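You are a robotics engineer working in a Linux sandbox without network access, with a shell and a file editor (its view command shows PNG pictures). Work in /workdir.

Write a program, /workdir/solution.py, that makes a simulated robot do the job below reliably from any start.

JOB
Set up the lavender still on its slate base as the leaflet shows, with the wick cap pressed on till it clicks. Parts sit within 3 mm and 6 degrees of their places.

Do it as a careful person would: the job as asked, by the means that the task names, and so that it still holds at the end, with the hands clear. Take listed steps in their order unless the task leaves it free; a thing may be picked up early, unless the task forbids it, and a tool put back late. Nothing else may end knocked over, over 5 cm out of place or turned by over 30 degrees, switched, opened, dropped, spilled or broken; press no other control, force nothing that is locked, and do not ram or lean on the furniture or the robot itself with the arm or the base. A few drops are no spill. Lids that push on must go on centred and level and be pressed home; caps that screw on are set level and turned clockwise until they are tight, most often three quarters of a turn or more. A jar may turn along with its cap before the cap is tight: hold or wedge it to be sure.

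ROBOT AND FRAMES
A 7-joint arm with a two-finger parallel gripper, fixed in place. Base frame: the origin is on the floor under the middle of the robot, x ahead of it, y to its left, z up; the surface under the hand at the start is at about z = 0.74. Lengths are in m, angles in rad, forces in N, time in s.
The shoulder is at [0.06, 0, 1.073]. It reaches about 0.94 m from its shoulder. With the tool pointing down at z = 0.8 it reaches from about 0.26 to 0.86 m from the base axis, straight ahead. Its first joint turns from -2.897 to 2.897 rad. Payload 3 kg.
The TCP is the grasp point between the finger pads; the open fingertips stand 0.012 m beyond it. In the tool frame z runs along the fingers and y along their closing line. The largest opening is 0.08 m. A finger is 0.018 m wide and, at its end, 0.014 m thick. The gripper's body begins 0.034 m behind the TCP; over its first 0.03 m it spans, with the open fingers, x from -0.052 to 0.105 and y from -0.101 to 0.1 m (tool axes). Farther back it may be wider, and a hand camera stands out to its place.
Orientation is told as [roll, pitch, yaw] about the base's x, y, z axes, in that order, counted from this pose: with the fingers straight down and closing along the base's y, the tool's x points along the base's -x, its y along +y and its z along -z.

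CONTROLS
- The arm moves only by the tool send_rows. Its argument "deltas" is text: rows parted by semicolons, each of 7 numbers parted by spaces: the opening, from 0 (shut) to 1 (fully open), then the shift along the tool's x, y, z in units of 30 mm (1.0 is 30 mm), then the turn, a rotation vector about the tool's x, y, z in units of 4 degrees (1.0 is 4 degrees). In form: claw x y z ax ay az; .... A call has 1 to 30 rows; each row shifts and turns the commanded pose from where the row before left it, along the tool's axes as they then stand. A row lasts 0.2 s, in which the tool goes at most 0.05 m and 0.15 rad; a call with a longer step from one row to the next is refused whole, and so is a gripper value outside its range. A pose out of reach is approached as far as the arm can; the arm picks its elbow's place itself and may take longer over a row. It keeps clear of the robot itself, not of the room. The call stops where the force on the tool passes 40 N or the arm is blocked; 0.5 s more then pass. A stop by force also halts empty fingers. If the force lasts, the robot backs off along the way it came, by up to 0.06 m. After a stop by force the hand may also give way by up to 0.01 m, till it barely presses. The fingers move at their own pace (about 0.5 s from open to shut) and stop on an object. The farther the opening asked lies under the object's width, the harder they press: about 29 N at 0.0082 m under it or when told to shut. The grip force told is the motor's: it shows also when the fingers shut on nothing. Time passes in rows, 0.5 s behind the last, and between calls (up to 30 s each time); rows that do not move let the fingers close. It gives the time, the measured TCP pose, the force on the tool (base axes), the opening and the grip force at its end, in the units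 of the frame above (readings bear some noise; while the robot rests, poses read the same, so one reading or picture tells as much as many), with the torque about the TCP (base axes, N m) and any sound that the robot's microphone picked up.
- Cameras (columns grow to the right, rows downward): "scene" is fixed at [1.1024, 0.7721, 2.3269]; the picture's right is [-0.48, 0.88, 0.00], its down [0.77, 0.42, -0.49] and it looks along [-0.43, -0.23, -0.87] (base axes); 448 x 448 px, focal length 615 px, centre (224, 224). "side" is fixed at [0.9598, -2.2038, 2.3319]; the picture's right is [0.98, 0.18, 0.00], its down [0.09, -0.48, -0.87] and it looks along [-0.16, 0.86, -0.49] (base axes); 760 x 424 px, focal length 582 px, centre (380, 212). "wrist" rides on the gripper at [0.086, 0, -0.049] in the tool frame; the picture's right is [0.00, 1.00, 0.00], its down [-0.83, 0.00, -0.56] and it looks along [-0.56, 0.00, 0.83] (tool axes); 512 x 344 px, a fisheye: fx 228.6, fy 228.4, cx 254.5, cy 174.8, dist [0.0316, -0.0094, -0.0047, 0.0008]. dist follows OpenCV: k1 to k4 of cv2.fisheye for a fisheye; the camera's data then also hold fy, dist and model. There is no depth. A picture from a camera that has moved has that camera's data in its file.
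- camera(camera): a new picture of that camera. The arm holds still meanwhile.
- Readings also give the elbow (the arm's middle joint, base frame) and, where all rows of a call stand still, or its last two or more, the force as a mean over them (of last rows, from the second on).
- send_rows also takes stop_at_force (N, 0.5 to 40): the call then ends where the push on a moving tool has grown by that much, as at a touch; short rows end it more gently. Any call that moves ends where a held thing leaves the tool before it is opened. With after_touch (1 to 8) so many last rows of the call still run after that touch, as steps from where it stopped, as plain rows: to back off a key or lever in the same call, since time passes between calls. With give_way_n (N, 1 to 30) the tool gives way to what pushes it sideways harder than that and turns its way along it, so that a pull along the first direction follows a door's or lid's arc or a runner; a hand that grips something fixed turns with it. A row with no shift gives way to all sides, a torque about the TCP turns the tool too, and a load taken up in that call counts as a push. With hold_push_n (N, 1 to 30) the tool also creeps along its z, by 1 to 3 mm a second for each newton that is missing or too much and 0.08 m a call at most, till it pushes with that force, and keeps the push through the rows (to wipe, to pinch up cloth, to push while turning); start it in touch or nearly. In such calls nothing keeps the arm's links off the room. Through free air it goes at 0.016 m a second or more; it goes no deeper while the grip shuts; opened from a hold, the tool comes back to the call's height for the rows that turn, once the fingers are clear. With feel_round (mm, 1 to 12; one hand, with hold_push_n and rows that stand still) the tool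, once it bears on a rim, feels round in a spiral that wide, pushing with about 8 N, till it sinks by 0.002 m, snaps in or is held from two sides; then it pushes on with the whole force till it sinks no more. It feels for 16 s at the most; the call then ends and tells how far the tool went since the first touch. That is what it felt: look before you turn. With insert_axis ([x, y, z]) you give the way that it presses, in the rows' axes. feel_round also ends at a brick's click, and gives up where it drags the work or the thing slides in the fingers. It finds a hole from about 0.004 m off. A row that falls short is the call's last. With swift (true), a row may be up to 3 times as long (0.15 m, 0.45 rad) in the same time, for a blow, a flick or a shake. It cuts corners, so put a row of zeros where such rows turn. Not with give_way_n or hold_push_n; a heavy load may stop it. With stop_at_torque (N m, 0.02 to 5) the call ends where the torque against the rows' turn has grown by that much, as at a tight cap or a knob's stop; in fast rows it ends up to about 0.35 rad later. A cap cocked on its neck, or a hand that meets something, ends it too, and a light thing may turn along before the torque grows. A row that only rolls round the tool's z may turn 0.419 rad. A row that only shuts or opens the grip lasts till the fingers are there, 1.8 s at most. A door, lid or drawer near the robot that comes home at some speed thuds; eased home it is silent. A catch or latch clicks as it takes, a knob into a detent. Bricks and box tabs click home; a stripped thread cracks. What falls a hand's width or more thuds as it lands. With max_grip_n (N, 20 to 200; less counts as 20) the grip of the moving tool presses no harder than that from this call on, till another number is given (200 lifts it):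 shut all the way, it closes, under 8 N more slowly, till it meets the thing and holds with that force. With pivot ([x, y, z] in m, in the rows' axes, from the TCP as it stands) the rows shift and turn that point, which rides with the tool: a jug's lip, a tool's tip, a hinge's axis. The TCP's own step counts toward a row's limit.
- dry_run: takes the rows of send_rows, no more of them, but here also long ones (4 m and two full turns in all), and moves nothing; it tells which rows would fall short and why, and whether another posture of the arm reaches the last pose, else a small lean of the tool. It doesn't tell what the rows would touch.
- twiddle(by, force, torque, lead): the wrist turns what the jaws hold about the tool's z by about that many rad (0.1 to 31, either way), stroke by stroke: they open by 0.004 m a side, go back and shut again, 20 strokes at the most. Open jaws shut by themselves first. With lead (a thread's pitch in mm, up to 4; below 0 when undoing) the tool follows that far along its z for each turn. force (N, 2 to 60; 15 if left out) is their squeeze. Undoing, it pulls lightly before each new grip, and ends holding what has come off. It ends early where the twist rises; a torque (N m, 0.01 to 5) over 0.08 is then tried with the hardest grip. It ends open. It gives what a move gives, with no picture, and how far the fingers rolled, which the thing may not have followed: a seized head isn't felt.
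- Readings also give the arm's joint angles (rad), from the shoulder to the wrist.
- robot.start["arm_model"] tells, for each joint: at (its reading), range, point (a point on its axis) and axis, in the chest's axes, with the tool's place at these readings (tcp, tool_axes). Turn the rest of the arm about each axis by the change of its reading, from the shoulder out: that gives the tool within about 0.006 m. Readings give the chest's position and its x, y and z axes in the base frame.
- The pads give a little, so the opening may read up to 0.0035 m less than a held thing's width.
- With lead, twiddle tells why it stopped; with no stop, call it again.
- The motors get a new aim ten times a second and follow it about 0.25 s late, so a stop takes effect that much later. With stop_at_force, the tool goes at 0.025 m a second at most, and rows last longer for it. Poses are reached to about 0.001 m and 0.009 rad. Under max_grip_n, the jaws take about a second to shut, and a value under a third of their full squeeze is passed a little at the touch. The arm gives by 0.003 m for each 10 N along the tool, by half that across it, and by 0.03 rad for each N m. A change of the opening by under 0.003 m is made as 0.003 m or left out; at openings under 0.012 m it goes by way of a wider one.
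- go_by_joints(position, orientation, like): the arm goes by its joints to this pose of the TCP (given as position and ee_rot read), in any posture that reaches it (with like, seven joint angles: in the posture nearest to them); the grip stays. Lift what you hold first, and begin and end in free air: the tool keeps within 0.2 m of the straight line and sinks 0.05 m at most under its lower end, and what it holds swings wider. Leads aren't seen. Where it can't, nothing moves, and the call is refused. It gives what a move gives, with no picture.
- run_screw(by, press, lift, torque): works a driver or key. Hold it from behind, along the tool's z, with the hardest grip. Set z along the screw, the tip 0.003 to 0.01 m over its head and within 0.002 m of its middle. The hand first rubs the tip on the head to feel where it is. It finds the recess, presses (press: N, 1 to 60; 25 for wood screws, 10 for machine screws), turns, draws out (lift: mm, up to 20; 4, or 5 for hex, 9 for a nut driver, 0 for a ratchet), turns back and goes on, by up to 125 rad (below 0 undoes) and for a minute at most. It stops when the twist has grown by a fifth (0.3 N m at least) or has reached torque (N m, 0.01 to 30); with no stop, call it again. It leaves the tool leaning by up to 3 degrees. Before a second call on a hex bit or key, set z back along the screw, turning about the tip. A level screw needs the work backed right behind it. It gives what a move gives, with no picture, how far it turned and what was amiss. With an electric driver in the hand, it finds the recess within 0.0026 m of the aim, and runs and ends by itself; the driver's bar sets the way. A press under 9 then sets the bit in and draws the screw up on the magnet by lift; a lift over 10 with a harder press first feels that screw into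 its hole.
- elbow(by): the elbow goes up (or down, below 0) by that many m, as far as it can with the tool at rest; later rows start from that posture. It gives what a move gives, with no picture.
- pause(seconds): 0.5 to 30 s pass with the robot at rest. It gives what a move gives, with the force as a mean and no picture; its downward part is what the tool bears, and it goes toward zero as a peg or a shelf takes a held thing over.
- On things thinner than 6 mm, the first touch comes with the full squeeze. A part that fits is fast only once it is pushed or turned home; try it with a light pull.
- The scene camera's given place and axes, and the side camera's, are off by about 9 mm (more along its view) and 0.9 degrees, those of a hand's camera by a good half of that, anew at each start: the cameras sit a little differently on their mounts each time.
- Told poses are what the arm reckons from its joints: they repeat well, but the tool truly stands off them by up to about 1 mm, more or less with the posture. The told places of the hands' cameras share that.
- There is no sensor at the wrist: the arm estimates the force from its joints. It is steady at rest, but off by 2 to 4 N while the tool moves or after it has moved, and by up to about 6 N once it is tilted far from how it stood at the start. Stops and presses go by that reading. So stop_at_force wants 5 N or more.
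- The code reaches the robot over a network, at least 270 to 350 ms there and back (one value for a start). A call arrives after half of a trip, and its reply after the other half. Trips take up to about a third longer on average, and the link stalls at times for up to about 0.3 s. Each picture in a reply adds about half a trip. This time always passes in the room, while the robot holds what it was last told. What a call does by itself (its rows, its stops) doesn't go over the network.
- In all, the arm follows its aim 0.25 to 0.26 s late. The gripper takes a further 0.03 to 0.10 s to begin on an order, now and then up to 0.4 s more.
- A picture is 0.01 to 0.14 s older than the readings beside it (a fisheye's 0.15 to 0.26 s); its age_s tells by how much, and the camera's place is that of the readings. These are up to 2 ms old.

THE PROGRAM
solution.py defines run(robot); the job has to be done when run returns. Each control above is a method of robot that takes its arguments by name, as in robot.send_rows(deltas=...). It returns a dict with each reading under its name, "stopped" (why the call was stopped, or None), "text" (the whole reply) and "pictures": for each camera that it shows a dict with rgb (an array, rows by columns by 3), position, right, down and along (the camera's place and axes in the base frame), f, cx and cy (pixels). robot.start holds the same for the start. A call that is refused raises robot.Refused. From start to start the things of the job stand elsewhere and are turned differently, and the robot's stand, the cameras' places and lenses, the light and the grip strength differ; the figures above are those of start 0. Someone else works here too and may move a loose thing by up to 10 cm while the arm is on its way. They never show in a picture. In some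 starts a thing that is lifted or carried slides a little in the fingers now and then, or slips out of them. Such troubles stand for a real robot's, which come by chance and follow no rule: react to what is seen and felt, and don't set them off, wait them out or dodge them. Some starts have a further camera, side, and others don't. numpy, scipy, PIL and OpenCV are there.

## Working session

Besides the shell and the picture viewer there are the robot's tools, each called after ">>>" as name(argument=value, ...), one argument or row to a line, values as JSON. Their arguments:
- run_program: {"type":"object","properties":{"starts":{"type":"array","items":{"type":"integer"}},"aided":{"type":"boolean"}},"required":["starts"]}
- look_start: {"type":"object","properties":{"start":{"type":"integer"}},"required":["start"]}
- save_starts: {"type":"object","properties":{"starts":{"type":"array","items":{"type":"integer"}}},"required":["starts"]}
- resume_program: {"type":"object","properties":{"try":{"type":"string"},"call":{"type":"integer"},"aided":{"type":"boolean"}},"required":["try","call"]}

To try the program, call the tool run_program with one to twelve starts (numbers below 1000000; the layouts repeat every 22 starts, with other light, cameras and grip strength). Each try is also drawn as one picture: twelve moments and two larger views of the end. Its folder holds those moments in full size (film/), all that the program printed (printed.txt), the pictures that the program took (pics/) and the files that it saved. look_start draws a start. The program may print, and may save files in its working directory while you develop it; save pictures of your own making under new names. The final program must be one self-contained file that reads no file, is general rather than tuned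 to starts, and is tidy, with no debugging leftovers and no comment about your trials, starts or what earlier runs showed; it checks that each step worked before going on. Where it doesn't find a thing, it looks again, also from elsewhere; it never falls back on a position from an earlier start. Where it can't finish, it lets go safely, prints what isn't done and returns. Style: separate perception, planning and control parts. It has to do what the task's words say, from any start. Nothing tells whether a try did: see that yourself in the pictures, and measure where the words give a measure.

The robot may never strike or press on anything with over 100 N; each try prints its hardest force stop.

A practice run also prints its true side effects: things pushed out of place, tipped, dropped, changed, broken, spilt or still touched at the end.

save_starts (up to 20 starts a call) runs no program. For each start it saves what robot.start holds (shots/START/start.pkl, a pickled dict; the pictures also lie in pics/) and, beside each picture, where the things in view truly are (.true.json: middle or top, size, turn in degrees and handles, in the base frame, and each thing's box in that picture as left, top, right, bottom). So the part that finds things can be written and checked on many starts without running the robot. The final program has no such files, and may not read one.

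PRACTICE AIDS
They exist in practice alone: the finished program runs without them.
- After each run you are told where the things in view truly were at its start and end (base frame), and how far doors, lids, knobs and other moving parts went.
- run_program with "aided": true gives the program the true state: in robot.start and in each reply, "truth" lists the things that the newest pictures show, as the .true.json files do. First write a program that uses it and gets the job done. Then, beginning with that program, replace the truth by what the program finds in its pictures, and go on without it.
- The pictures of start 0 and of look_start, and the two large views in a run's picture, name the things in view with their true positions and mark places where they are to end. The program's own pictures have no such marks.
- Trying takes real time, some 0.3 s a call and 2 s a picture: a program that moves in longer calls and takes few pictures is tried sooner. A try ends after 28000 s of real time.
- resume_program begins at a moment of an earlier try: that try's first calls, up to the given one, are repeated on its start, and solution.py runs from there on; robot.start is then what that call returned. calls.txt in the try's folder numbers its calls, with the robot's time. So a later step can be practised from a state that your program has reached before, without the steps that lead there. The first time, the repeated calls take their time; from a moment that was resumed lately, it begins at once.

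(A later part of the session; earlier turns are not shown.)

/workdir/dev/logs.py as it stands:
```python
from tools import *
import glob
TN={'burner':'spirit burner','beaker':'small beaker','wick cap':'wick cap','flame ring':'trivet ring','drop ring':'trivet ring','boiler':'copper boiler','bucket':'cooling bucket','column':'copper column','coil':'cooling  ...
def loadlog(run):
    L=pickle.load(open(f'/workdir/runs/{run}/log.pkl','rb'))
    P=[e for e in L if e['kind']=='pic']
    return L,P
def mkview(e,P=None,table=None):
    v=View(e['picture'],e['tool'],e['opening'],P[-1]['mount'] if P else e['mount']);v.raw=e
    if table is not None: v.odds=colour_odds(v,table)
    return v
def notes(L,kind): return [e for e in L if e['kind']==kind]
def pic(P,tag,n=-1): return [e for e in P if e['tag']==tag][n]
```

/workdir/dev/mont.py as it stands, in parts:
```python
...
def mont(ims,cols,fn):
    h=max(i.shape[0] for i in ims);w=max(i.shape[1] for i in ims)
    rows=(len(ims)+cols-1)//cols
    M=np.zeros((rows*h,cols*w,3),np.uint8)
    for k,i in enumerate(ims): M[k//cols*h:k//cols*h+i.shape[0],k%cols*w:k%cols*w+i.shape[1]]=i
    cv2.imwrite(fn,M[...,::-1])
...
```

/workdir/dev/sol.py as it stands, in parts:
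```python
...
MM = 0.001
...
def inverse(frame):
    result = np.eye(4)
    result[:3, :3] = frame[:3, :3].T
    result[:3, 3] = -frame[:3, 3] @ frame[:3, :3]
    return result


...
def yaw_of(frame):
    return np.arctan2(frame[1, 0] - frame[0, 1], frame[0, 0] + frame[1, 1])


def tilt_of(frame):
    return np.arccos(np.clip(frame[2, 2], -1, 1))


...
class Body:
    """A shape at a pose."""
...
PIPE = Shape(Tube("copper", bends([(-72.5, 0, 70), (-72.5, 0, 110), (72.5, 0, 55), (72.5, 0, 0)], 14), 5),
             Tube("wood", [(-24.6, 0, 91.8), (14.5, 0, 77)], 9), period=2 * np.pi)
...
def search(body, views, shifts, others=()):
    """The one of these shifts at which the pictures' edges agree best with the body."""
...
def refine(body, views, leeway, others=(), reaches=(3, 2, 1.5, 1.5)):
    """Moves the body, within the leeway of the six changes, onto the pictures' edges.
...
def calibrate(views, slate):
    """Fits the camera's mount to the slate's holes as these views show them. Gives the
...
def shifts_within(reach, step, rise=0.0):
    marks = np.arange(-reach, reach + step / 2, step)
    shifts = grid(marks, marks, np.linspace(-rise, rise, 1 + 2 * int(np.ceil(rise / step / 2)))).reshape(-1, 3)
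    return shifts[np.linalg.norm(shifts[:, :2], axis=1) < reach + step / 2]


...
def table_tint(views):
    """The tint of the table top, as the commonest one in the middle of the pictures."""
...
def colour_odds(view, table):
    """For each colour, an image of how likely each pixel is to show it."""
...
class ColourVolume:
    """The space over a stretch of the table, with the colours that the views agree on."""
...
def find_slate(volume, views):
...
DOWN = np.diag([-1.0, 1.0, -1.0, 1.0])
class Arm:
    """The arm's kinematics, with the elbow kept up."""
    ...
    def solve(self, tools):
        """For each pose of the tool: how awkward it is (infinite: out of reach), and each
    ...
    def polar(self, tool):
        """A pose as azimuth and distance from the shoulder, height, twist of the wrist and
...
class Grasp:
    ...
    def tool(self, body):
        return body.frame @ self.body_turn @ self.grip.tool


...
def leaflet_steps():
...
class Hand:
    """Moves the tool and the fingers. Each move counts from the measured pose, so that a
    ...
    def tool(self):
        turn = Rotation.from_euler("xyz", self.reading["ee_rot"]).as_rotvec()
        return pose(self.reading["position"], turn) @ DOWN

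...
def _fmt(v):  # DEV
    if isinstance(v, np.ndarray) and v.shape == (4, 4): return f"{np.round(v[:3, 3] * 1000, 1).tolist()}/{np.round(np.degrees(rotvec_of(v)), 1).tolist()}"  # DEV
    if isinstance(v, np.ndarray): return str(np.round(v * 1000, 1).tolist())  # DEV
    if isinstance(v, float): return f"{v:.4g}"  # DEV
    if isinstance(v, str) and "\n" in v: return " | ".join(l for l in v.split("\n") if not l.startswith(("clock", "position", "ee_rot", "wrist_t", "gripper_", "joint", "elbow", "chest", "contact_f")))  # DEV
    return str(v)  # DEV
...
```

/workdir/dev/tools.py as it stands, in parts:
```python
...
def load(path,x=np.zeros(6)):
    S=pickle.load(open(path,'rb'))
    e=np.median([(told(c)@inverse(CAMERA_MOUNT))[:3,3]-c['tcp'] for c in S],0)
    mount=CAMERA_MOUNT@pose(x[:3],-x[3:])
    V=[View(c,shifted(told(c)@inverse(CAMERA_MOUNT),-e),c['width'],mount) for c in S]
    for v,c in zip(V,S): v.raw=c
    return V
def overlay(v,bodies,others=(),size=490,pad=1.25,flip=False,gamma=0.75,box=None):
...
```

```bash
cd /workdir; python - <<'EOF'
import sys;sys.path.insert(0,'dev')
from logs import *
for run in ['010_start4','010_start12']:
    L,P=loadlog(run)
    V=[mkview(e) for e in P[:16]];tt=table_tint(V[:10])
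    for v in V: v.odds=colour_odds(v,tt)
    sl=find_slate(ColourVolume(V[:10],(0.1,0.1),(0.8,0.8),0.74),V[:10]);print(sl.frame[:3,3],np.degrees(yaw_of(sl.frame)),[t for t in P[0]['truth'] if t['name']=='slate base'])
    C=V[10:]
    for it in range(3):
        print('  shown',[round(refine(search(sl,[v],shifts_within(12*MM,MM,rise=6*MM))[0],[v],[5*MM]*3+[0.02]*3,reaches=(4,3,2,1.5,1.5))[1],2) for v in C])
        m,sl,sp=calibrate(C,sl);print(sol._fmt(m),sol._fmt(sl.frame),sp)
        for v in C: v.camera=v.tool@m
s=pickle.load(open('shots/8/start.pkl','rb'));print(s['position'],s['ee_rot'],s['joint angles'])
for k in range(20):
    s=pickle.load(open(f'shots/{k}/start.pkl','rb'));a=Arm(s)
    class R: start=s
    h=Hand(R());print(k,a.polar(h.tool)[:4].round(2),a.solve([h.tool])[0],s['joint angles'][5],end=' | ')
EOF
```

```text
[0.44 0.44 0.74] -36.34715915311443 [{'name': 'slate base', 'centre': [0.448, 0.445, 0.751], 'size': [0.3, 0.14, 0.022], 'yaw': -37.0, 'tilt': 0, 'foot_top_z': [0.74, 0.762]}]
  shown [np.float64(0.76), np.float64(0.98), np.float64(0.99), np.float64(0.95), np.float64(0.33), np.float64(0.47)]
[76.0, -0.2, -44.1]/[-26.4, -26.9, 88.4] [448.4, 444.7, 740.6]/[0.0, 0.0, -37.8] 1.5839745526011775
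  shown [np.float64(0.97), np.float64(0.98), np.float64(0.99), np.float64(0.94), np.float64(0.97), np.float64(0.98)]
[76.5, -1.9, -40.6]/[-27.2, -27.1, 87.2] [448.1, 445.7, 739.9]/[0.0, 0.0, -36.7] 0.10539722467733054
  shown [np.float64(0.97), np.float64(0.98), np.float64(0.99), np.float64(0.94), np.float64(0.97), np.float64(0.98)]
[76.7, -1.9, -40.4]/[-27.2, -27.2, 87.2] [448.1, 445.7, 739.8]/[0.0, 0.0, -36.7] 0.10165310186762852
[0.4  0.57 0.74] 68.93506222939051 [{'name': 'slate base', 'centre': [0.41, 0.577, 0.751], 'size': [0.3, 0.14, 0.022], 'yaw': 69.0, 'tilt': 0, 'foot_top_z': [0.74, 0.762]}]
  shown [np.float64(0.87), np.float64(0.97), np.float64(0.96), np.float64(0.95), np.float64(0.7), np.float64(0.71)]
[76.7, 6.8, -42.1]/[-25.8, -27.6, 89.1] [410.6, 574.5, 740.4]/[0.0, 0.0, 66.9] 2.320839667602548
  shown [np.float64(0.87), np.float64(0.97), np.float64(0.96), np.float64(0.97), np.float64(0.97), np.float64(0.98)]
[78.0, 1.8, -37.9]/[-27.3, -27.4, 87.3] [410.8, 576.0, 739.7]/[0.0, 0.0, 68.6] 0.15999760149435321
  shown [np.float64(0.89), np.float64(0.97), np.float64(0.96), np.float64(0.97), np.float64(0.98), np.float64(0.98)]
[78.4, 1.8, -37.7]/[-27.4, -27.5, 87.4] [410.9, 576.0, 739.7]/[0.0, 0.0, 68.5] 0.1557541221248729
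[-0.0694, 0.4045, 1.0017] [0.0, 0.0, 0.0] [1.281, -0.33, 0.597, 2.559, 0.241, 0.873, 1.696]
0 [ 0.98  0.52  1.08 -0.98] [0.] 1.084 | 1 [ 1.82  0.43  1.01 -1.82] [inf] 0.901 | 2 [ 0.7   0.44  0.98 -0.7 ] [0.38] 0.799 | 3 [ 1.27  0.48  1.06 -1.27] [0.01] 1.021 | 4 [ 1.03  0.53  1.06 -1.03] [0.] 1.023 | 5 [ 1.57  0.37  0.99 -1.57] [1.21] 0.84 | 6 [ 0.14  0.36  1.04 -0.14] [0.79] 1.005 | 7 [ 0.08  0.4   1.03 -0.08] [0.57] 0.941 | 8 [ 1.88  0.42  1.   -1.88] [inf] 0.873 | 9 [ 0.36  0.36  1.09 -0.36] [0.53] 1.129 | 10 [ 0.93  0.52  1.08 -0.93] [0.] 1.079 | 11 [ 0.27  0.43  1.   -0.27] [0.42] 0.845 | 12 [ 0.72  0.45  1.05 -0.72] [0.13] 0.988 | 13 [ 0.94  0.4   0.98 -0.94] [0.68] 0.803 | 14 [ 1.73  0.48  1.02 -1.73] [0.84] 0.929 | 15 [ 1.21  0.36  1.01 -1.21] [1.] 0.915 | 16 [ 0.8   0.44  1.03 -0.8 ] [0.24] 0.92 | 17 [ 0.88  0.47  1.09 -0.88] [0.01] 1.082 | 18 [ 1.12  0.38  1.04 -1.12] [0.59] 0.995 | 19 [ 0.22  0.43  1.02 -0.22] [0.36] 0.901 | 
```

```bash
cd /workdir; python - <<'EOF'
import sys;sys.path.insert(0,'dev')
from logs import *
ims=[]
S={s.name:s for s in leaflet_steps()}
for run in ['010_start11','010_start5','008_start0']:
    L,P=loadlog(run)
    for n in ['wick cap','leg 2']:
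        H=[e for e in notes(L,'hover') if e['step']==n][-1]
        for tag in ['shut','hover'][n=='wick cap':]:
            v=mkview(pic(P,tag+' '+n));ims.append(overlay(v,[Body(S[n].shape,v.tool@H['held'])],size=380,pad=1.1))
    D=notes(L,'done')[-1];v=mkview(pic(P,'done pipe'));b=Body(PIPE,D['slate']@S['pipe'].place if 'slate' in D else notes(L,'cal')[-1]['slate']@S['pipe'].place)
    ims.append(overlay(v,[b],size=380,pad=1.0))
mont(ims,4,'view/m.png')
EOF
grep -A12 'hover step=pipe' runs/010_start11/log.txt | cut -c1-170
```

```text
hover step=pipe slate=[497.5, 599.2, 740.3]/[0.0, 0.0, 29.3] was=[497.3, 599.6, 740.3]/[0.0, 0.0, 29.3] shown=0.9729 held=[29.4, 49.6, 61.9]/[139.3, -11.8, -19.4] place=[
   c454 t1080.6 n1 {'stop_at_force': 8} p[0.4933, 0.5966, 1.012] F[-1.5, -0.6, 0.3] w0.0168 g37.1 
   c455 t1082.0 n1 {'stop_at_force': 8} p[0.4934, 0.5968, 1.0056] F[-2.0, -0.6, -1.1] w0.0168 g37.1 
   c456 t1083.3 n1 {'stop_at_force': 8} p[0.4926, 0.597, 0.9985] F[-2.0, -0.6, 0.7] w0.0168 g36.8 
entry step=pipe free=True miss=[-1.0, -0.3, 15.7]
   c457 t1086.3 n8 {'stop_at_force': 6} p[0.493, 0.5976, 0.9827] F[-2.5, -1.7, 1.7] w0.0168 g37.2 stopped in row 8: the force on the tool changed by as much as was asked;
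sunk step=pipe touched=True proud=-4.393e-05
   c458 t1087.7 n1  p[0.493, 0.5976, 0.9827] F[-2.3, -1.6, 1.2] w0.0278 g0.0 mean force: [-2.43, -1.59, 1.3]
   c459 t1090.6 n9  p[0.4932, 0.5972, 1.0427] F[-2.2, 0.3, -1.3] w0.0278 g0.0 mean force: [-2.17, 0.13, -0.96]
   pic 118 done pipe
done step=pipe off=[0.4, -0.1, -0.0]/[0.0, -0.0, 0.6] shown=0.502 slate=[497.4, 599.2, 740.3]/[0.0, 0.0, 29.3] place=[0.0, 0.0, 158.0]/[0.0, 0.0, 0.0]
```

View /workdir/view/m.png

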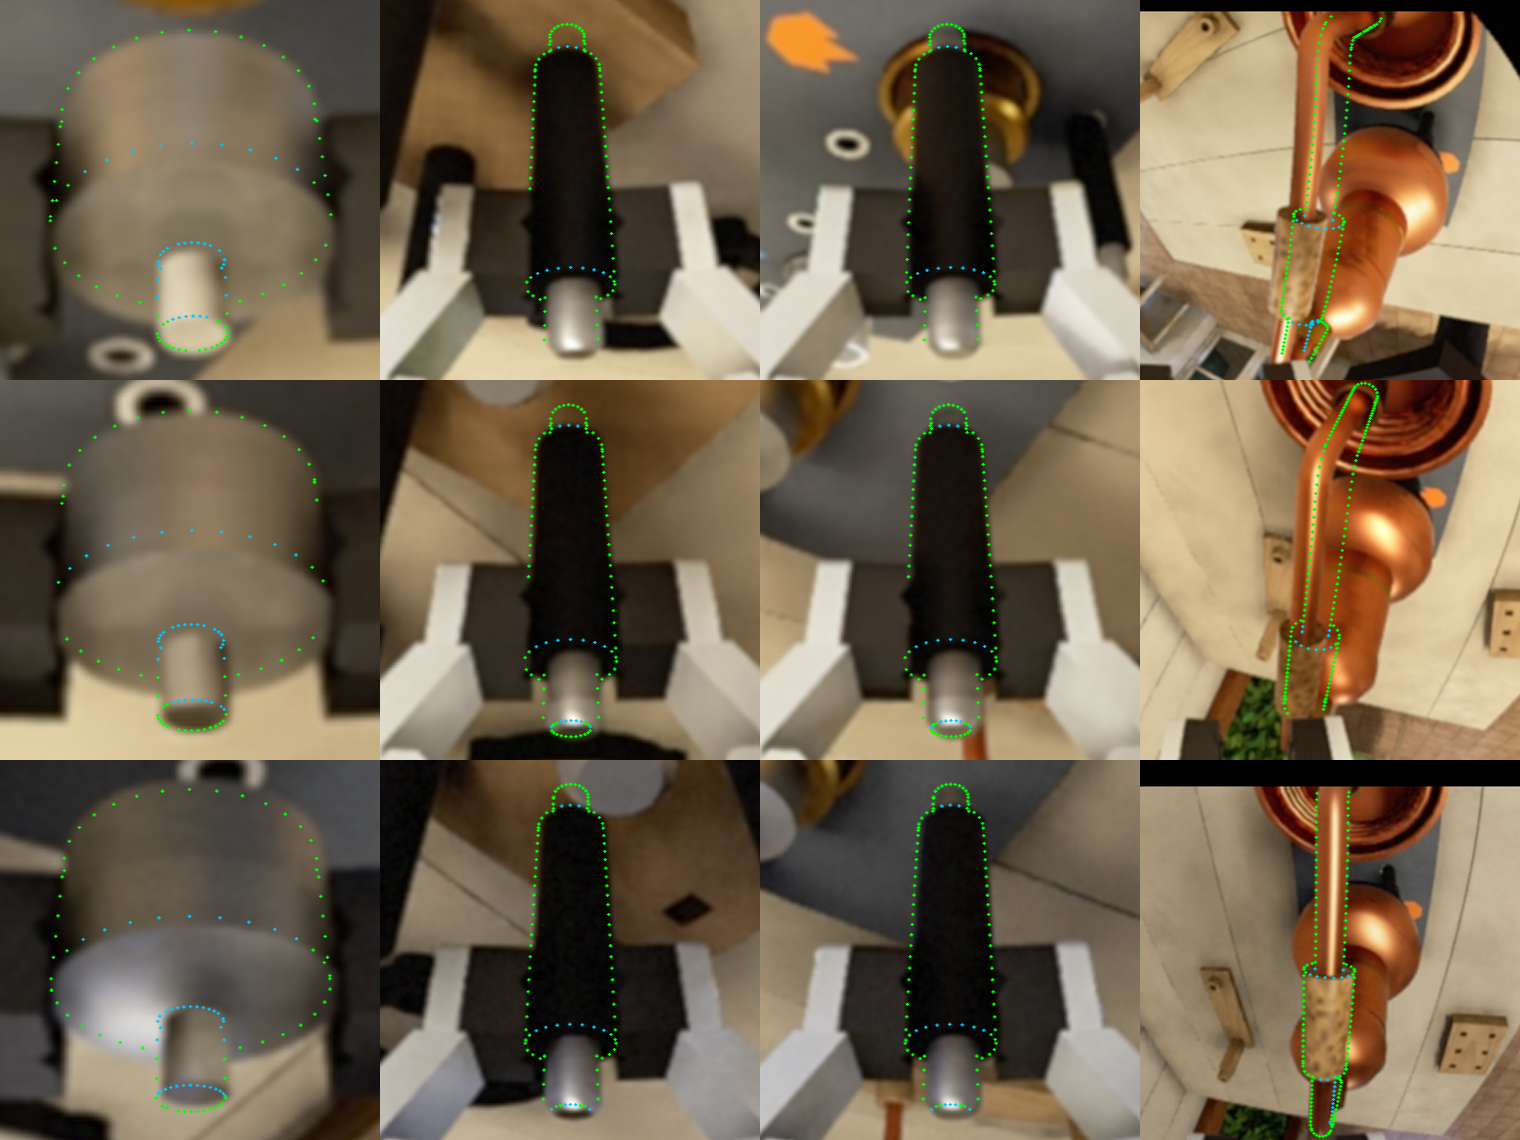

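```bash
cd /workdir; grep -B9 -A3 'trouble step=boiler' runs/010_start3/log.txt | cut -c1-190; python - <<'EOF'
import sys;sys.path.insert(0,'dev')
from logs import *
print(pickle.load(open('shots/8/start.pkl','rb'))['arm_model']['range'])
for run in ['008_start0','008_start1','010_start3','010_start4','010_start5','010_start6','010_start10','010_start11','010_start12']:
    L,P=loadlog(run);seen={}
    for i,e in enumerate(P):
        for t in e['truth']:
            if t['name'] in('iron leg','trivet ring'): continue
            c=np.array(t['centre']);o=seen.get(t['name'])
            if o is not None and abs(c[2]-0.74-t['size'][2]/2)<0.003 and abs(o[2]-c[2])<0.003 and np.linalg.norm(o-c)>0.01: print(run,i,e['tag'],t['name'],o,c,e['tool'][:3,3])
            seen[t['name']]=c
    print(run,[(e['step'],round(np.degrees(tilt_of(e['slate']@e['place']@inverse(e['held'])@DOWN)))) for e in notes(L,'hover') if tilt_of(e['slate']@e['place']@inverse(e['held'])@DOWN)>0.05])
EOF
sed -n '/hover step=wick/,/done step=wick/p' runs/010_start10/log.txt | cut -c1-330
```

```text
   c253 t561.9 n1  p[0.4692, 0.457, 0.8902] F[-2.2, -2.9, -0.7] w0.07 g0.0 mean force: [-2.19, -2.92, -0.65]
   c254 t566.1 n15  p[0.5934, 0.2913, 0.8728] F[-2.1, 0.2, -1.6] w0.07 g0.1 mean force: [-1.5, 0.19, -1.27]
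   pic 62 look boiler
look step=boiler frame=[592.7, 291.0, 739.9]/[0.0, 0.0, 0.0] was=[592.6, 291.2, 739.9]/[0.0, 0.0, 0.0] quality=0.7673
   c256 t568.4 n2  p[0.5923, 0.291, 0.8535] F[-3.8, -1.8, 1.3] w0.07 g0.0 
   c257 t570.3 n1 {'stop_at_force': 8} p[0.5927, 0.2916, 0.8356] F[-1.7, -1.1, 0.0] w0.07 g0.1 
   c258 t571.9 n1 {'stop_at_force': 8} p[0.5933, 0.2909, 0.8213] F[-1.5, -1.9, 0.7] w0.07 g0.0 
   c259 t573.3 n1 {'stop_at_force': 8} p[0.592, 0.2907, 0.814] F[-0.5, -1.6, 0.7] w0.07 g0.0 
   c260 t575.7 n4  p[0.5916, 0.2908, 0.8133] F[-1.1, -2.7, 0.9] w0.0 g18.8 mean force: [-0.86, -2.34, 0.9]
trouble step=boiler what=the fingers missed the boiler
   pic 63 trouble
   c262 t579.5 n9  p[0.5921, 0.2901, 0.8735] F[-2.9, -3.4, 1.0] w0.0 g18.5 mean force: [-2.95, -2.94, 0.83]
   c263 t581.3 n1  p[0.592, 0.2902, 0.8734] F[-2.9, -3.6, 0.9] w0.08 g0.0 mean force: [-2.92, -3.54, 0.93]
[[-2.86234, 2.86234], [-1.72788, 1.72788], [-2.86234, 2.86234], [0.10472, 3.03687], [-2.86234, 2.86234], [-0.57596, 3.12414], [-3.64774, 2.07694]]
008_start0 [('burner', 8), ('pipe', 22)]
008_start1 [('wick cap', 16), ('column', 8), ('cartridge', 8), ('head', 16), ('pipe', 32)]
010_start3 63 trouble copper boiler [0.59 0.29 0.78] [0.68 0.25 0.78] [0.59 0.29 0.81]
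010_start3 [('cartridge', 40), ('pipe', 7)]
010_start4 []
010_start5 [('beaker', 24), ('drop ring', 8), ('boiler', 8), ('cartridge', 40), ('pipe', 34)]
010_start6 []
010_start10 [('burner', 16), ('wick cap', 8), ('leg 1', 16), ('leg 2', 24)]
010_start11 [('beaker', 8), ('wick cap', 8), ('leg 4', 16), ('leg 6', 16), ('coil', 8), ('cartridge', 40), ('pipe', 42)]
010_start12 [('column', 8), ('cartridge', 40), ('pipe', 17)]
hover step=wick cap slate=[595.1, 530.8, 740.7]/[-0.0, -0.0, -122.5] was=[595.1, 530.1, 740.7]/[-0.0, -0.0, -122.5] shown=0.9096 held=[3.0, 0.0, 16.8]/[-0.1, -171.5, -0.0] place=[-72.5, 0.0, 40.0]/[0.0, 0.0, 168.0]
   c85 t222.8 n1 {'stop_at_force': 8} p[0.6343, 0.593, 0.8214] F[-1.4, 0.0, -0.3] w0.0252 g29.0 
   c86 t224.3 n1 {'stop_at_force': 8} p[0.6352, 0.5924, 0.8125] F[0.5, 0.3, -1.3] w0.0252 g28.8 
   c87 t225.6 n1 {'stop_at_force': 8} p[0.6339, 0.5923, 0.8078] F[-1.7, 0.1, 1.9] w0.0252 g28.8 
entry step=wick cap free=True miss=[-0.5, -0.1, 9.9]
   c88 t227.5 n6 {'stop_at_force': 6} p[0.6338, 0.5925, 0.7992] F[-1.7, -0.2, 2.5] w0.0252 g29.5 stopped in row 5: the force on the tool changed by as much as was asked; the commanded pose now lies on the row's line, as far along as the tool got
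sunk step=wick cap touched=True proud=0.001348
   c89 t229.4 n4 {'hold_push_n': 12, 'insert_axis': [0.1444924297105264, 0.001979010492403843, 0.9895039268612427]} p[0.6347, 0.5932, 0.7988] F[-4.1, -2.0, 10.8] w0.0252 g29.5 mean force: [-3.19, -1.49, 8.19]
pressed step=wick cap proud=0.0009476 text=mean force: [-3.19, -1.49, 8.19]
   c90 t231.2 n4 {'hold_push_n': 18, 'insert_axis': [0.14943813247359922, 0.0019775408375109146, 0.9887691003945456]} p[0.6355, 0.5939, 0.7974] F[-6.1, -3.7, 16.9] w0.0252 g29.6 mean force: [-5.79, -3.5, 14.9]
pressed step=wick cap proud=-0.0004524 text=mean force: [-5.79, -3.5, 14.9]
   c91 t233.0 n4 {'hold_push_n': 24, 'insert_axis': [0.15438009929114344, 0.0009880113661056705, 0.9880110367685155]} p[0.6357, 0.5942, 0.7937] F[-0.7, -0.1, -0.2] w0.0252 g29.2 mean force: [-7.43, -6.87, 19.86] | heard: snap | stops so far: 1, the hardest at 40 N | stopped in row 4: the force on the tool passed its limit at 40 
pressed step=wick cap proud=-0.004152 text=mean force: [-7.43, -6.87, 19.86] | heard: snap | stops so far: 1, the hardest at 40 N | stopped in row 4: the force on the tool passed its limit at 40 N (the readings are from after the stop); the commanded pose is now the measured one
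   c92 t234.8 n1  p[0.6356, 0.5943, 0.7936] F[0.1, -0.1, -0.8] w0.0362 g0.0 mean force: [-0.2, -0.38, -0.24] | stops so far: 1, the hardest at 40 N
   c93 t238.6 n9  p[0.6361, 0.5945, 0.8528] F[1.4, 0.0, -0.5] w0.0362 g0.0 mean force: [0.63, -0.1, -0.15] | stops so far: 1, the hardest at 40 N
   pic 27 done wick cap
done step=wick cap off=[-1.1, -0.1, 0.0]/[0.0, -0.0, -0.0] shown=0.7523 slate=[594.8, 530.6, 740.7]/[-0.0, -0.0, -122.5] place=[-72.5, 0.0, 40.0]/[0.0, 0.0, 168.0]
```

```bash
cd /workdir; ls; ls dev dev/src runs; wc -l dev/src/*; free -m; nproc
```

```text
dev
pics
runs
shots
solution.py
start0
view
dev:
build.sh
cal0.py
cal1.py
e1.py
e2.py
e3.py
e4.py
f1.py
f10.py
f11.py
f2.py
f3.py
f4.py
f5.py
f6.py
f7.py
f8.py
f9.py
g1.py
g2.py
geo.py
leaf.py
logs.py
mont.py
mot.py
mounts007.pkl
p2.py
prof.py
slides.py
sol.py
src
t1.py
tools.py
x0.npy

dev/src:
a_base.py
b1_shapes.py
b2_parts.py
c1_see.py
c2_cal.py
c3_find.py
c4_scene.py
d1_plan.py
d2_parts.py
e1_hand.py
f1_job.py
g_dev.py

runs:
002_start1
003_start0
004_start0
005_start0
006_start1
007_start0
007_start1
007_start2
007_start3
007_start4
007_start5
007_start6
007_start7
007_start8
007_start9
008_start0
008_start1
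009_start0
010_start10
010_start11
010_start12
010_start13
010_start2
010_start3
010_start4
010_start5
010_start6
010_start7
010_start8
010_start9
   94 dev/src/a_base.py
  212 dev/src/b1_shapes.py
   72 dev/src/b2_parts.py
  151 dev/src/c1_see.py
   31 dev/src/c2_cal.py
  184 dev/src/c3_find.py
   49 dev/src/c4_scene.py
  178 dev/src/d1_plan.py
  102 dev/src/d2_parts.py
  126 dev/src/e1_hand.py
  219 dev/src/f1_job.py
   25 dev/src/g_dev.py
 1443 total
               total        used        free      shared  buff/cache   available
Mem:            3984         343        3116          13         746        3641
Swap:              0           0           0
2
```

```bash
cd /workdir/dev/src; cat a_base.py b1_shapes.py b2_parts.py
```

```text
"""Sets up the lavender still on its slate base, step by step as the leaflet shows.

The parts of this file: geometry, models of the things, perception (hand camera only),
planning, control, and the job itself. Poses are 4 x 4 matrices; lengths are in m
unless a table says mm.
"""
import copy
import functools
import itertools
from dataclasses import dataclass

import cv2
import numpy as np
from scipy import ndimage
from scipy.optimize import least_squares
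from scipy.spatial import ConvexHull, Delaunay, cKDTree
from scipy.spatial.transform import Rotation

MM = 0.001
UP = np.array([0.0, 0.0, 1.0])
TABLE_LEVEL = 0.74


# ======================================================================================
# Geometry
# ======================================================================================

def pose(position=(0, 0, 0), rotvec=(0, 0, 0)):
    result = np.eye(4)
    result[:3, :3] = Rotation.from_rotvec(rotvec).as_matrix()
    result[:3, 3] = position
    return result


def upright(position, yaw=0.0):
    return pose(position, (0, 0, yaw))


def inverse(frame):
    result = np.eye(4)
    result[:3, :3] = frame[:3, :3].T
    result[:3, 3] = -frame[:3, 3] @ frame[:3, :3]
    return result


def apply(frame, points):
    return np.asarray(points) @ frame[:3, :3].T + frame[:3, 3]


def shifted(frame, shift):
    result = frame.copy()
    result[:3, 3] += shift
    return result


def raised(frame, height):
    return shifted(frame, height * UP)


def rotvec_of(frame):
    return Rotation.from_matrix(frame[:3, :3]).as_rotvec()


def yaw_of(frame):
    return np.arctan2(frame[1, 0] - frame[0, 1], frame[0, 0] + frame[1, 1])


def tilt_of(frame):
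    return np.arccos(np.clip(frame[2, 2], -1, 1))


def gap(first, second):
    return np.linalg.norm(first[:3, 3] - second[:3, 3])


def level_gap(first, second):
    return np.linalg.norm(first[:2, 3] - second[:2, 3])


def wrapped(angle, period=2 * np.pi):
    return (angle + period / 2) % period - period / 2


def unit(vectors):
    return vectors / np.maximum(np.linalg.norm(vectors, axis=-1, keepdims=True), 1e-12)


def heading(angle):
    return np.stack([np.cos(angle), np.sin(angle), np.zeros_like(angle)], -1)


def grid(*axes):
    return np.stack(np.meshgrid(*axes, indexing="ij"), -1)


# ======================================================================================
# Models of the things (tables in mm, from the middle of each thing's foot)
# ======================================================================================

SPACING = 2.5 * MM


def steps_between(first, last, spacing=SPACING):
    first, last = np.asarray(first, float), np.asarray(last, float)
    return np.linspace(first, last, int(np.linalg.norm(last - first) / spacing) + 2)


class Lathe:
    """A solid of revolution about an upright axis, from its (radius, height) corners."""

    CELL = 0.25 * MM

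    def __init__(self, colour, corners, at=(0, 0)):
        self.colour = colour
        self.origin = np.array([*at, 0]) * MM
        self.corners = corners = np.array(corners, float) * MM
        count = max(24, int(2 * np.pi * corners[:, 0].max() / SPACING))
        outward = heading(np.linspace(0, 2 * np.pi, count + 1))
        sides = unit(np.roll(corners, -1, 0) - corners)
        faces = sides[:, ::-1] * [1, -1]
        sharp = np.sum(sides * np.roll(sides, 1, 0), 1) < np.cos(0.6)
        blended = unit(faces + np.roll(faces, 1, 0))

        def swept(section):
            return section[:, None, :1] * outward + section[:, None, 1:] * UP

        self.patches, self.creases = [], []
        for this, following in enumerate(np.roll(range(len(corners)), -1)):
            if corners[this, 0] + corners[following, 0] == 0:
                continue
            section = steps_between(corners[this], corners[following])
            ends = [faces[this] if sharp[k] else blended[k] for k in (this, following)]
            normals = unit(np.linspace(*ends, len(section)))
            self.patches.append((self.origin + swept(section), swept(normals)))
            if sharp[this] and corners[this, 0] > 0:
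                circle = self.origin + swept(section[:1])[0, 1:]
                self.creases.append((circle, np.cross(UP, outward[1:])))
        self.low = corners.min(0) - 2 * MM
        filled = np.zeros(((corners.max(0) + 2 * MM - self.low) / self.CELL).astype(int), np.uint8)
        polygon = np.where(corners[:, :1] == 0, corners - [2 * MM, 0], corners)
        cv2.fillPoly(filled, [np.rint((polygon - self.low)[:, ::-1] / self.CELL).astype(int)], 1)
        self.core = ndimage.distance_transform_edt(filled) * self.CELL > 0.7 * MM

    def holds(self, points):
        local = points - self.origin
        section = np.stack([np.hypot(local[:, 0], local[:, 1]), local[:, 2]], 1)
        index = np.rint((section - self.low) / self.CELL).astype(int)
        return self.core[tuple(np.clip(index, 0, np.array(self.core.shape) - 1).T)]


class Tube:
    """A round bar along a path."""

    def __init__(self, colour, path, radius):
        self.colour, self.radius = colour, radius * MM
        path = np.array(path, float) * MM
        reach = np.r_[0, np.cumsum(np.linalg.norm(np.diff(path, axis=0), axis=1))]

        def resampled(spacing):
            marks = steps_between(0, reach[-1], spacing)
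            return np.stack([np.interp(marks, reach, axis) for axis in path.T], 1)

        spine = resampled(SPACING)
        along = unit(np.gradient(spine, axis=0))
        least_used = np.eye(3)[np.abs(along).max(0).argmin()]
        first = unit(np.cross(along, least_used))
        angles = np.linspace(0, 2 * np.pi, 21)[:, None]
        normals = (first[:, None] * np.cos(angles)
                   + np.cross(along, first)[:, None] * np.sin(angles))
        points = spine[:, None] + self.radius * normals
        self.patches = [(points, normals)]
        self.creases = [(points[k, 1:], np.cross(along[k], normals[k, 1:])) for k in (0, -1)]
        self.spine = cKDTree(resampled(MM))

    def holds(self, points):
        distance, index = self.spine.query(points, distance_upper_bound=self.radius - 0.45 * MM)
        return np.isfinite(distance) & (index > 0) & (index < self.spine.n - 1)


class Block:
    """A box between two corners, leaning back about the x axis by `lean`."""

    def __init__(self, colour, low, high, lean=0.0, spacing=2 * SPACING):
        self.colour = colour
        self.low, self.high = np.array(low) * MM, np.array(high) * MM
        self.axes = Rotation.from_euler("x", lean).as_matrix()
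        points = grid(*(steps_between(*ends, spacing) for ends in zip(self.low, self.high)))
        points = points @ self.axes
        self.patches, self.creases = [], []
        for axis, direction in enumerate(self.axes):
            for end, sign in ((0, -1), (-1, 1)):
                face = np.take(points, end, axis)
                self.patches.append((face, np.broadcast_to(sign * direction, face.shape)))
            for first, second in itertools.product((0, -1), repeat=2):
                line = np.moveaxis(points, axis, 0)[:, first, second]
                self.creases.append((line, np.broadcast_to(direction, line.shape)))

    def holds(self, points):
        local = points @ self.axes.T
        return np.all((local > self.low + 0.45 * MM) & (local < self.high - 0.45 * MM), 1)


class Shape:
    """A rigid thing made of solids. It looks the same again after a turn by `period`
    about its upright axis (0: after any turn)."""

    def __init__(self, *solids, period=0.0):
        self.solids, self.period = solids, period
        points, normals, colours, links = [], [], [], []
        for solid in solids:
            for patch, facing in solid.patches:
                index = len(colours) + np.arange(patch[..., 0].size).reshape(patch.shape[:2])
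                links += [np.stack([index[1:].ravel(), index[:-1].ravel()], 1),
                          np.stack([index[:, 1:].ravel(), index[:, :-1].ravel()], 1)]
                points.append(patch.reshape(-1, 3))
                normals.append(facing.reshape(-1, 3))
                colours += [solid.colour] * index.size
        self.points, self.normals = np.concatenate(points), np.concatenate(normals)
        self.colours, self.links = np.array(colours), np.concatenate(links)
        creases = [crease for solid in solids for crease in solid.creases]
        self.crease_points, self.crease_lines = map(np.concatenate, zip(*creases))
        self.low, self.high = self.points.min(0), self.points.max(0)
        self.middle = (self.low + self.high) / 2
        self.height = self.high[2]
        self.radius = np.linalg.norm(self.points[:, :2], axis=1).max()
        self.sparse = thinned(self.points, max(self.radius / 16, 4 * MM))
        self.cloud = self.points[thinned(self.points, SPACING)]
        self.tree = cKDTree(self.cloud)
        self.hull = self.points[ConvexHull(self.points[:, :2]).vertices]
        self.footprint = Delaunay(self.hull[:, :2])

    def blocks(self, starts, directions):
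        """Which of these rays run through the thing."""
        with np.errstate(divide="ignore", invalid="ignore"):
            planes = (np.array([self.low, self.high])[:, None] - starts) / directions
        enter = np.maximum(planes.min(0).max(1), 0.5 * MM)
        length = np.maximum(np.nan_to_num(planes.max(0).min(1) - enter), 0)
        counts = np.ceil(length / (1.5 * MM)).astype(int)
        ray = np.repeat(np.arange(len(starts)), counts)
        step = np.arange(len(ray)) - np.repeat(np.cumsum(counts) - counts, counts)
        samples = starts[ray] + (enter[ray] + step * 1.5 * MM)[:, None] * directions[ray]
        blocked = np.zeros(len(starts), bool)
        for solid in self.solids:
            blocked[ray[solid.holds(samples)]] = True
        return blocked

    @functools.cache
    def probes(self):
        """Points on the lower part of the skin, most on what shows from above, and points
        just off it; each with the skin's colour."""
        points, normals = self.points[self.sparse], self.normals[self.sparse]
        open_above = ~self.blocks(points + MM * normals, np.broadcast_to(UP + 1e-6, points.shape))
        weights = np.cumsum((0.25 + normals[:, 2].clip(-0.25)) * open_above * (points[:, 2] < 0.12))
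        chosen = np.searchsorted(weights, np.linspace(0, weights[-1], 82)[1:-1])
        colours = self.colours[self.sparse][chosen]
        aside = points[chosen] + 10 * MM * normals[chosen]
        free = self.tree.query(aside)[0] > 8 * MM
        return (points[chosen], colours), (aside[free], colours[free])

    def edges(self, eye):
        """Points of the creases and contours as seen from `eye`, hidden ones too, each
        with the direction across its edge."""
        facing = np.sum(self.normals * (eye - self.points), 1)
        first, second = self.links[facing[self.links[:, 0]] * facing[self.links[:, 1]] < 0].T
        share = (facing[first] / (facing[first] - facing[second]))[:, None]
        points = self.points[first] * (1 - share) + self.points[second] * share
        across = self.normals[first] * (1 - share) + self.normals[second] * share
        crease_across = np.cross(self.crease_lines, eye - self.crease_points)
        return (np.concatenate([points, self.crease_points]),
                unit(np.concatenate([across, crease_across])))


def thinned(points, cell):
    """Indices that keep one point in each cell of this size."""
    return np.unique(np.floor(points / cell).astype(int), axis=0, return_index=True)[1]


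class Body:
    """A shape at a pose."""

    def __init__(self, shape, frame):
        self.shape, self.frame = shape, frame

    def blocks(self, starts, directions):
        back = inverse(self.frame)
        return self.shape.blocks(apply(back, starts), directions @ back[:3, :3].T)

    def cloud(self):
        return apply(self.frame, self.shape.cloud)

    def covers(self, points):
        """Which points lie within the body's outline as seen from above."""
        return self.shape.footprint.find_simplex(apply(inverse(self.frame), points)[:, :2]) >= 0


def disc(radius, low, high):
    return [(0, low), (radius, low), (radius, high), (0, high)]


def hoop(inner, outer, low, high):
    return [(inner, low), (outer, low), (outer, high), (inner, high)]


def cup(inner, outer, low, floor, high):
    return [(0, low), (outer, low), (outer, high), (inner, high), (inner, floor), (0, floor)]


def bends(corners, radius):
    """A path through these corners with each one rounded off to this radius."""
    corners = np.array(corners, float)
    path = [corners[0]]
    for before, corner, after in zip(corners, corners[1:], corners[2:]):
        back, onward = unit(before - corner), unit(after - corner)
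        half = np.arccos(back @ onward) / 2
        centre = corner + unit(back + onward) * radius / np.sin(half)
        ends = [corner + side * radius / np.tan(half) - centre for side in (back, onward)]
        path += list(centre + radius * unit(np.linspace(*ends, 12)))
    return path + [corners[-1]]


def helix(radius, low, high, turns):
    angles = np.linspace(-2 * np.pi * turns, 0, 200)
    return radius * heading(angles) + np.linspace(low, high, 200)[:, None] * UP


LUGS = 48 * heading(np.radians([90, 210, 330]))
FLAME, DROP = np.array([[-72.5, 0, 0], [72.5, 0, 0]])
HOLES = np.concatenate([FLAME + LUGS, DROP + LUGS])

SLATE = Shape(Block("grey", (-150, -70, 0), (150, 70, 18)),
              *(Lathe("grey", hoop(4.5, 7.7, 17, 18.3), at=hole[:2]) for hole in HOLES),
              Lathe("brass", hoop(21.5, 25.5, 17, 22), at=FLAME[:2]),
              Lathe("grey", hoop(21.5, 25.5, 17, 22), at=DROP[:2]), period=2 * np.pi)
BURNER = Shape(Lathe("brass", [(0, 0), (20, 0), (20, 19.5), (18, 22), (8.3, 22), (8.3, 29), (0, 29)]))
BEAKER = Shape(Lathe("grey", cup(17, 20, 0, 3, 42)))
CAP = Shape(Lathe("grey", [(0, 0), (13, 0), (13, 14.3), (3, 17.5), (3, 25.3), (0, 25.3)]))
LEG = Shape(Lathe("black", disc(7, 11, 61)),
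            Lathe("grey", [(0, 0), (4, 0), (4, 70), (2.8, 72), (0, 72)]))
RING = Shape(Lathe("black", hoop(44.6, 50.5, 0, 14)),
             *(Lathe("black", disc(10, 0, 14), at=lug[:2]) for lug in LUGS), period=2 * np.pi / 3)
BOILER = Shape(Lathe("copper", [(0, 0), (43, 0), (43, 8), (51, 8), (53.5, 22), (54, 34), (49.6, 44.7), (41, 54), (28, 59),
                                (28, 74), (24.3, 74), (24.3, 55), (0, 55)]))
BUCKET = Shape(Lathe("copper", [(0, 0), (43, 0), (43, 8), (51, 8), (51, 70), (47.7, 70), (47.7, 12), (0, 12)]))
COLUMN = Shape(Lathe("copper", [(0, 0), (22.7, 0), (22.7, 9.5), (28, 9.5), (28, 52), (24.3, 52), (24.3, 14), (0, 14)]))
CARTRIDGE = Shape(Lathe("grey", disc(22, 0, 20)), Lathe("purple", [(0, 20), (20.5, 20), (19, 24), (0, 24)]))
HEAD = Shape(Lathe("copper", [(0, 0), (22.7, 0), (22.7, 9.5), (28, 9.5), (30, 20), (29.3, 28.7), (24, 37.3), (16, 43), (9.4, 46), (0, 46)]),
             Lathe("brass", cup(5.8, 9.4, 45, 46, 60)))
COIL = Shape(Tube("copper", helix(41.2, 3.8, 49.8, 4), 3.4), Tube("copper", [(41.2, 0, 49.8), (0, 0, 56)], 3.4),
             Lathe("copper", disc(9.4, 54, 69)), Lathe("brass", cup(5.8, 9.4, 69, 71, 86)), period=2 * np.pi)
PIPE = Shape(Tube("copper", bends([(-72.5, 0, 70), (-72.5, 0, 110), (72.5, 0, 55), (72.5, 0, 0)], 14), 5),
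             Tube("wood", [(-24.6, 0, 91.8), (14.5, 0, 77)], 9), period=2 * np.pi)
RACK = Shape(Block("wood", (-62, -42, 0), (62, 42, 20)), period=np.pi)
STAND = Shape(Block("wood", (-92, -25, -12), (92, 25, 0)), Block("wood", (-83, -10.5, -1), (-62, 10.5, 70)),
              Lathe("wood", disc(11, 69, 84), at=(-72.5, 0)), Lathe("wood", disc(11, -1, 14), at=(72.5, 0)),
              period=2 * np.pi)
PIPE_IN_STAND = Shape(*PIPE.solids, *STAND.solids, period=2 * np.pi)
LEAFLET = Shape(Block("grey", (-210, 0, 6), (210, 4, 305), lean=0.5, spacing=10 * MM), period=2 * np.pi)

# The hand, in the tool's frame; a finger's y counts from its pad.
FINGER = Shape(Block("black", (-10, 0, -10), (10, 15, 12), spacing=SPACING),
               Block("grey", (-11, 0, -22), (11, 22, -9)), Block("grey", (-12, 0, -36), (12, 29, -21)))
PALM = Shape(Block("grey", (-32, -103, -105), (32, 103, -34), spacing=7 * MM),
             Block("grey", (-54, -18, -90), (-20, 18, -34), spacing=7 * MM),
             Block("grey", (70, -18, -75), (107, 18, -34), spacing=7 * MM),
             Block("grey", (20, -18, -120), (95, 18, -70), spacing=7 * MM))
FOOT_HEIGHTS = {LEG: 9 * MM, PIPE_IN_STAND: 12 * MM}

CAMERA_MOUNT = pose((0.086, 0, -0.0494), Rotation.from_matrix(
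    [[0, -0.8265, -0.563], [1, 0, 0], [0, -0.563, 0.8265]]).as_rotvec())
PALM_ROWS = 24
FINGER_ROW = 240
LENS_CIRCLE = 255


def fingers(tool, opening):
    return [Body(FINGER, tool @ upright((0, 0, 0), turn) @ pose((0, opening / 2, 0)))
            for turn in (0, np.pi)]
```

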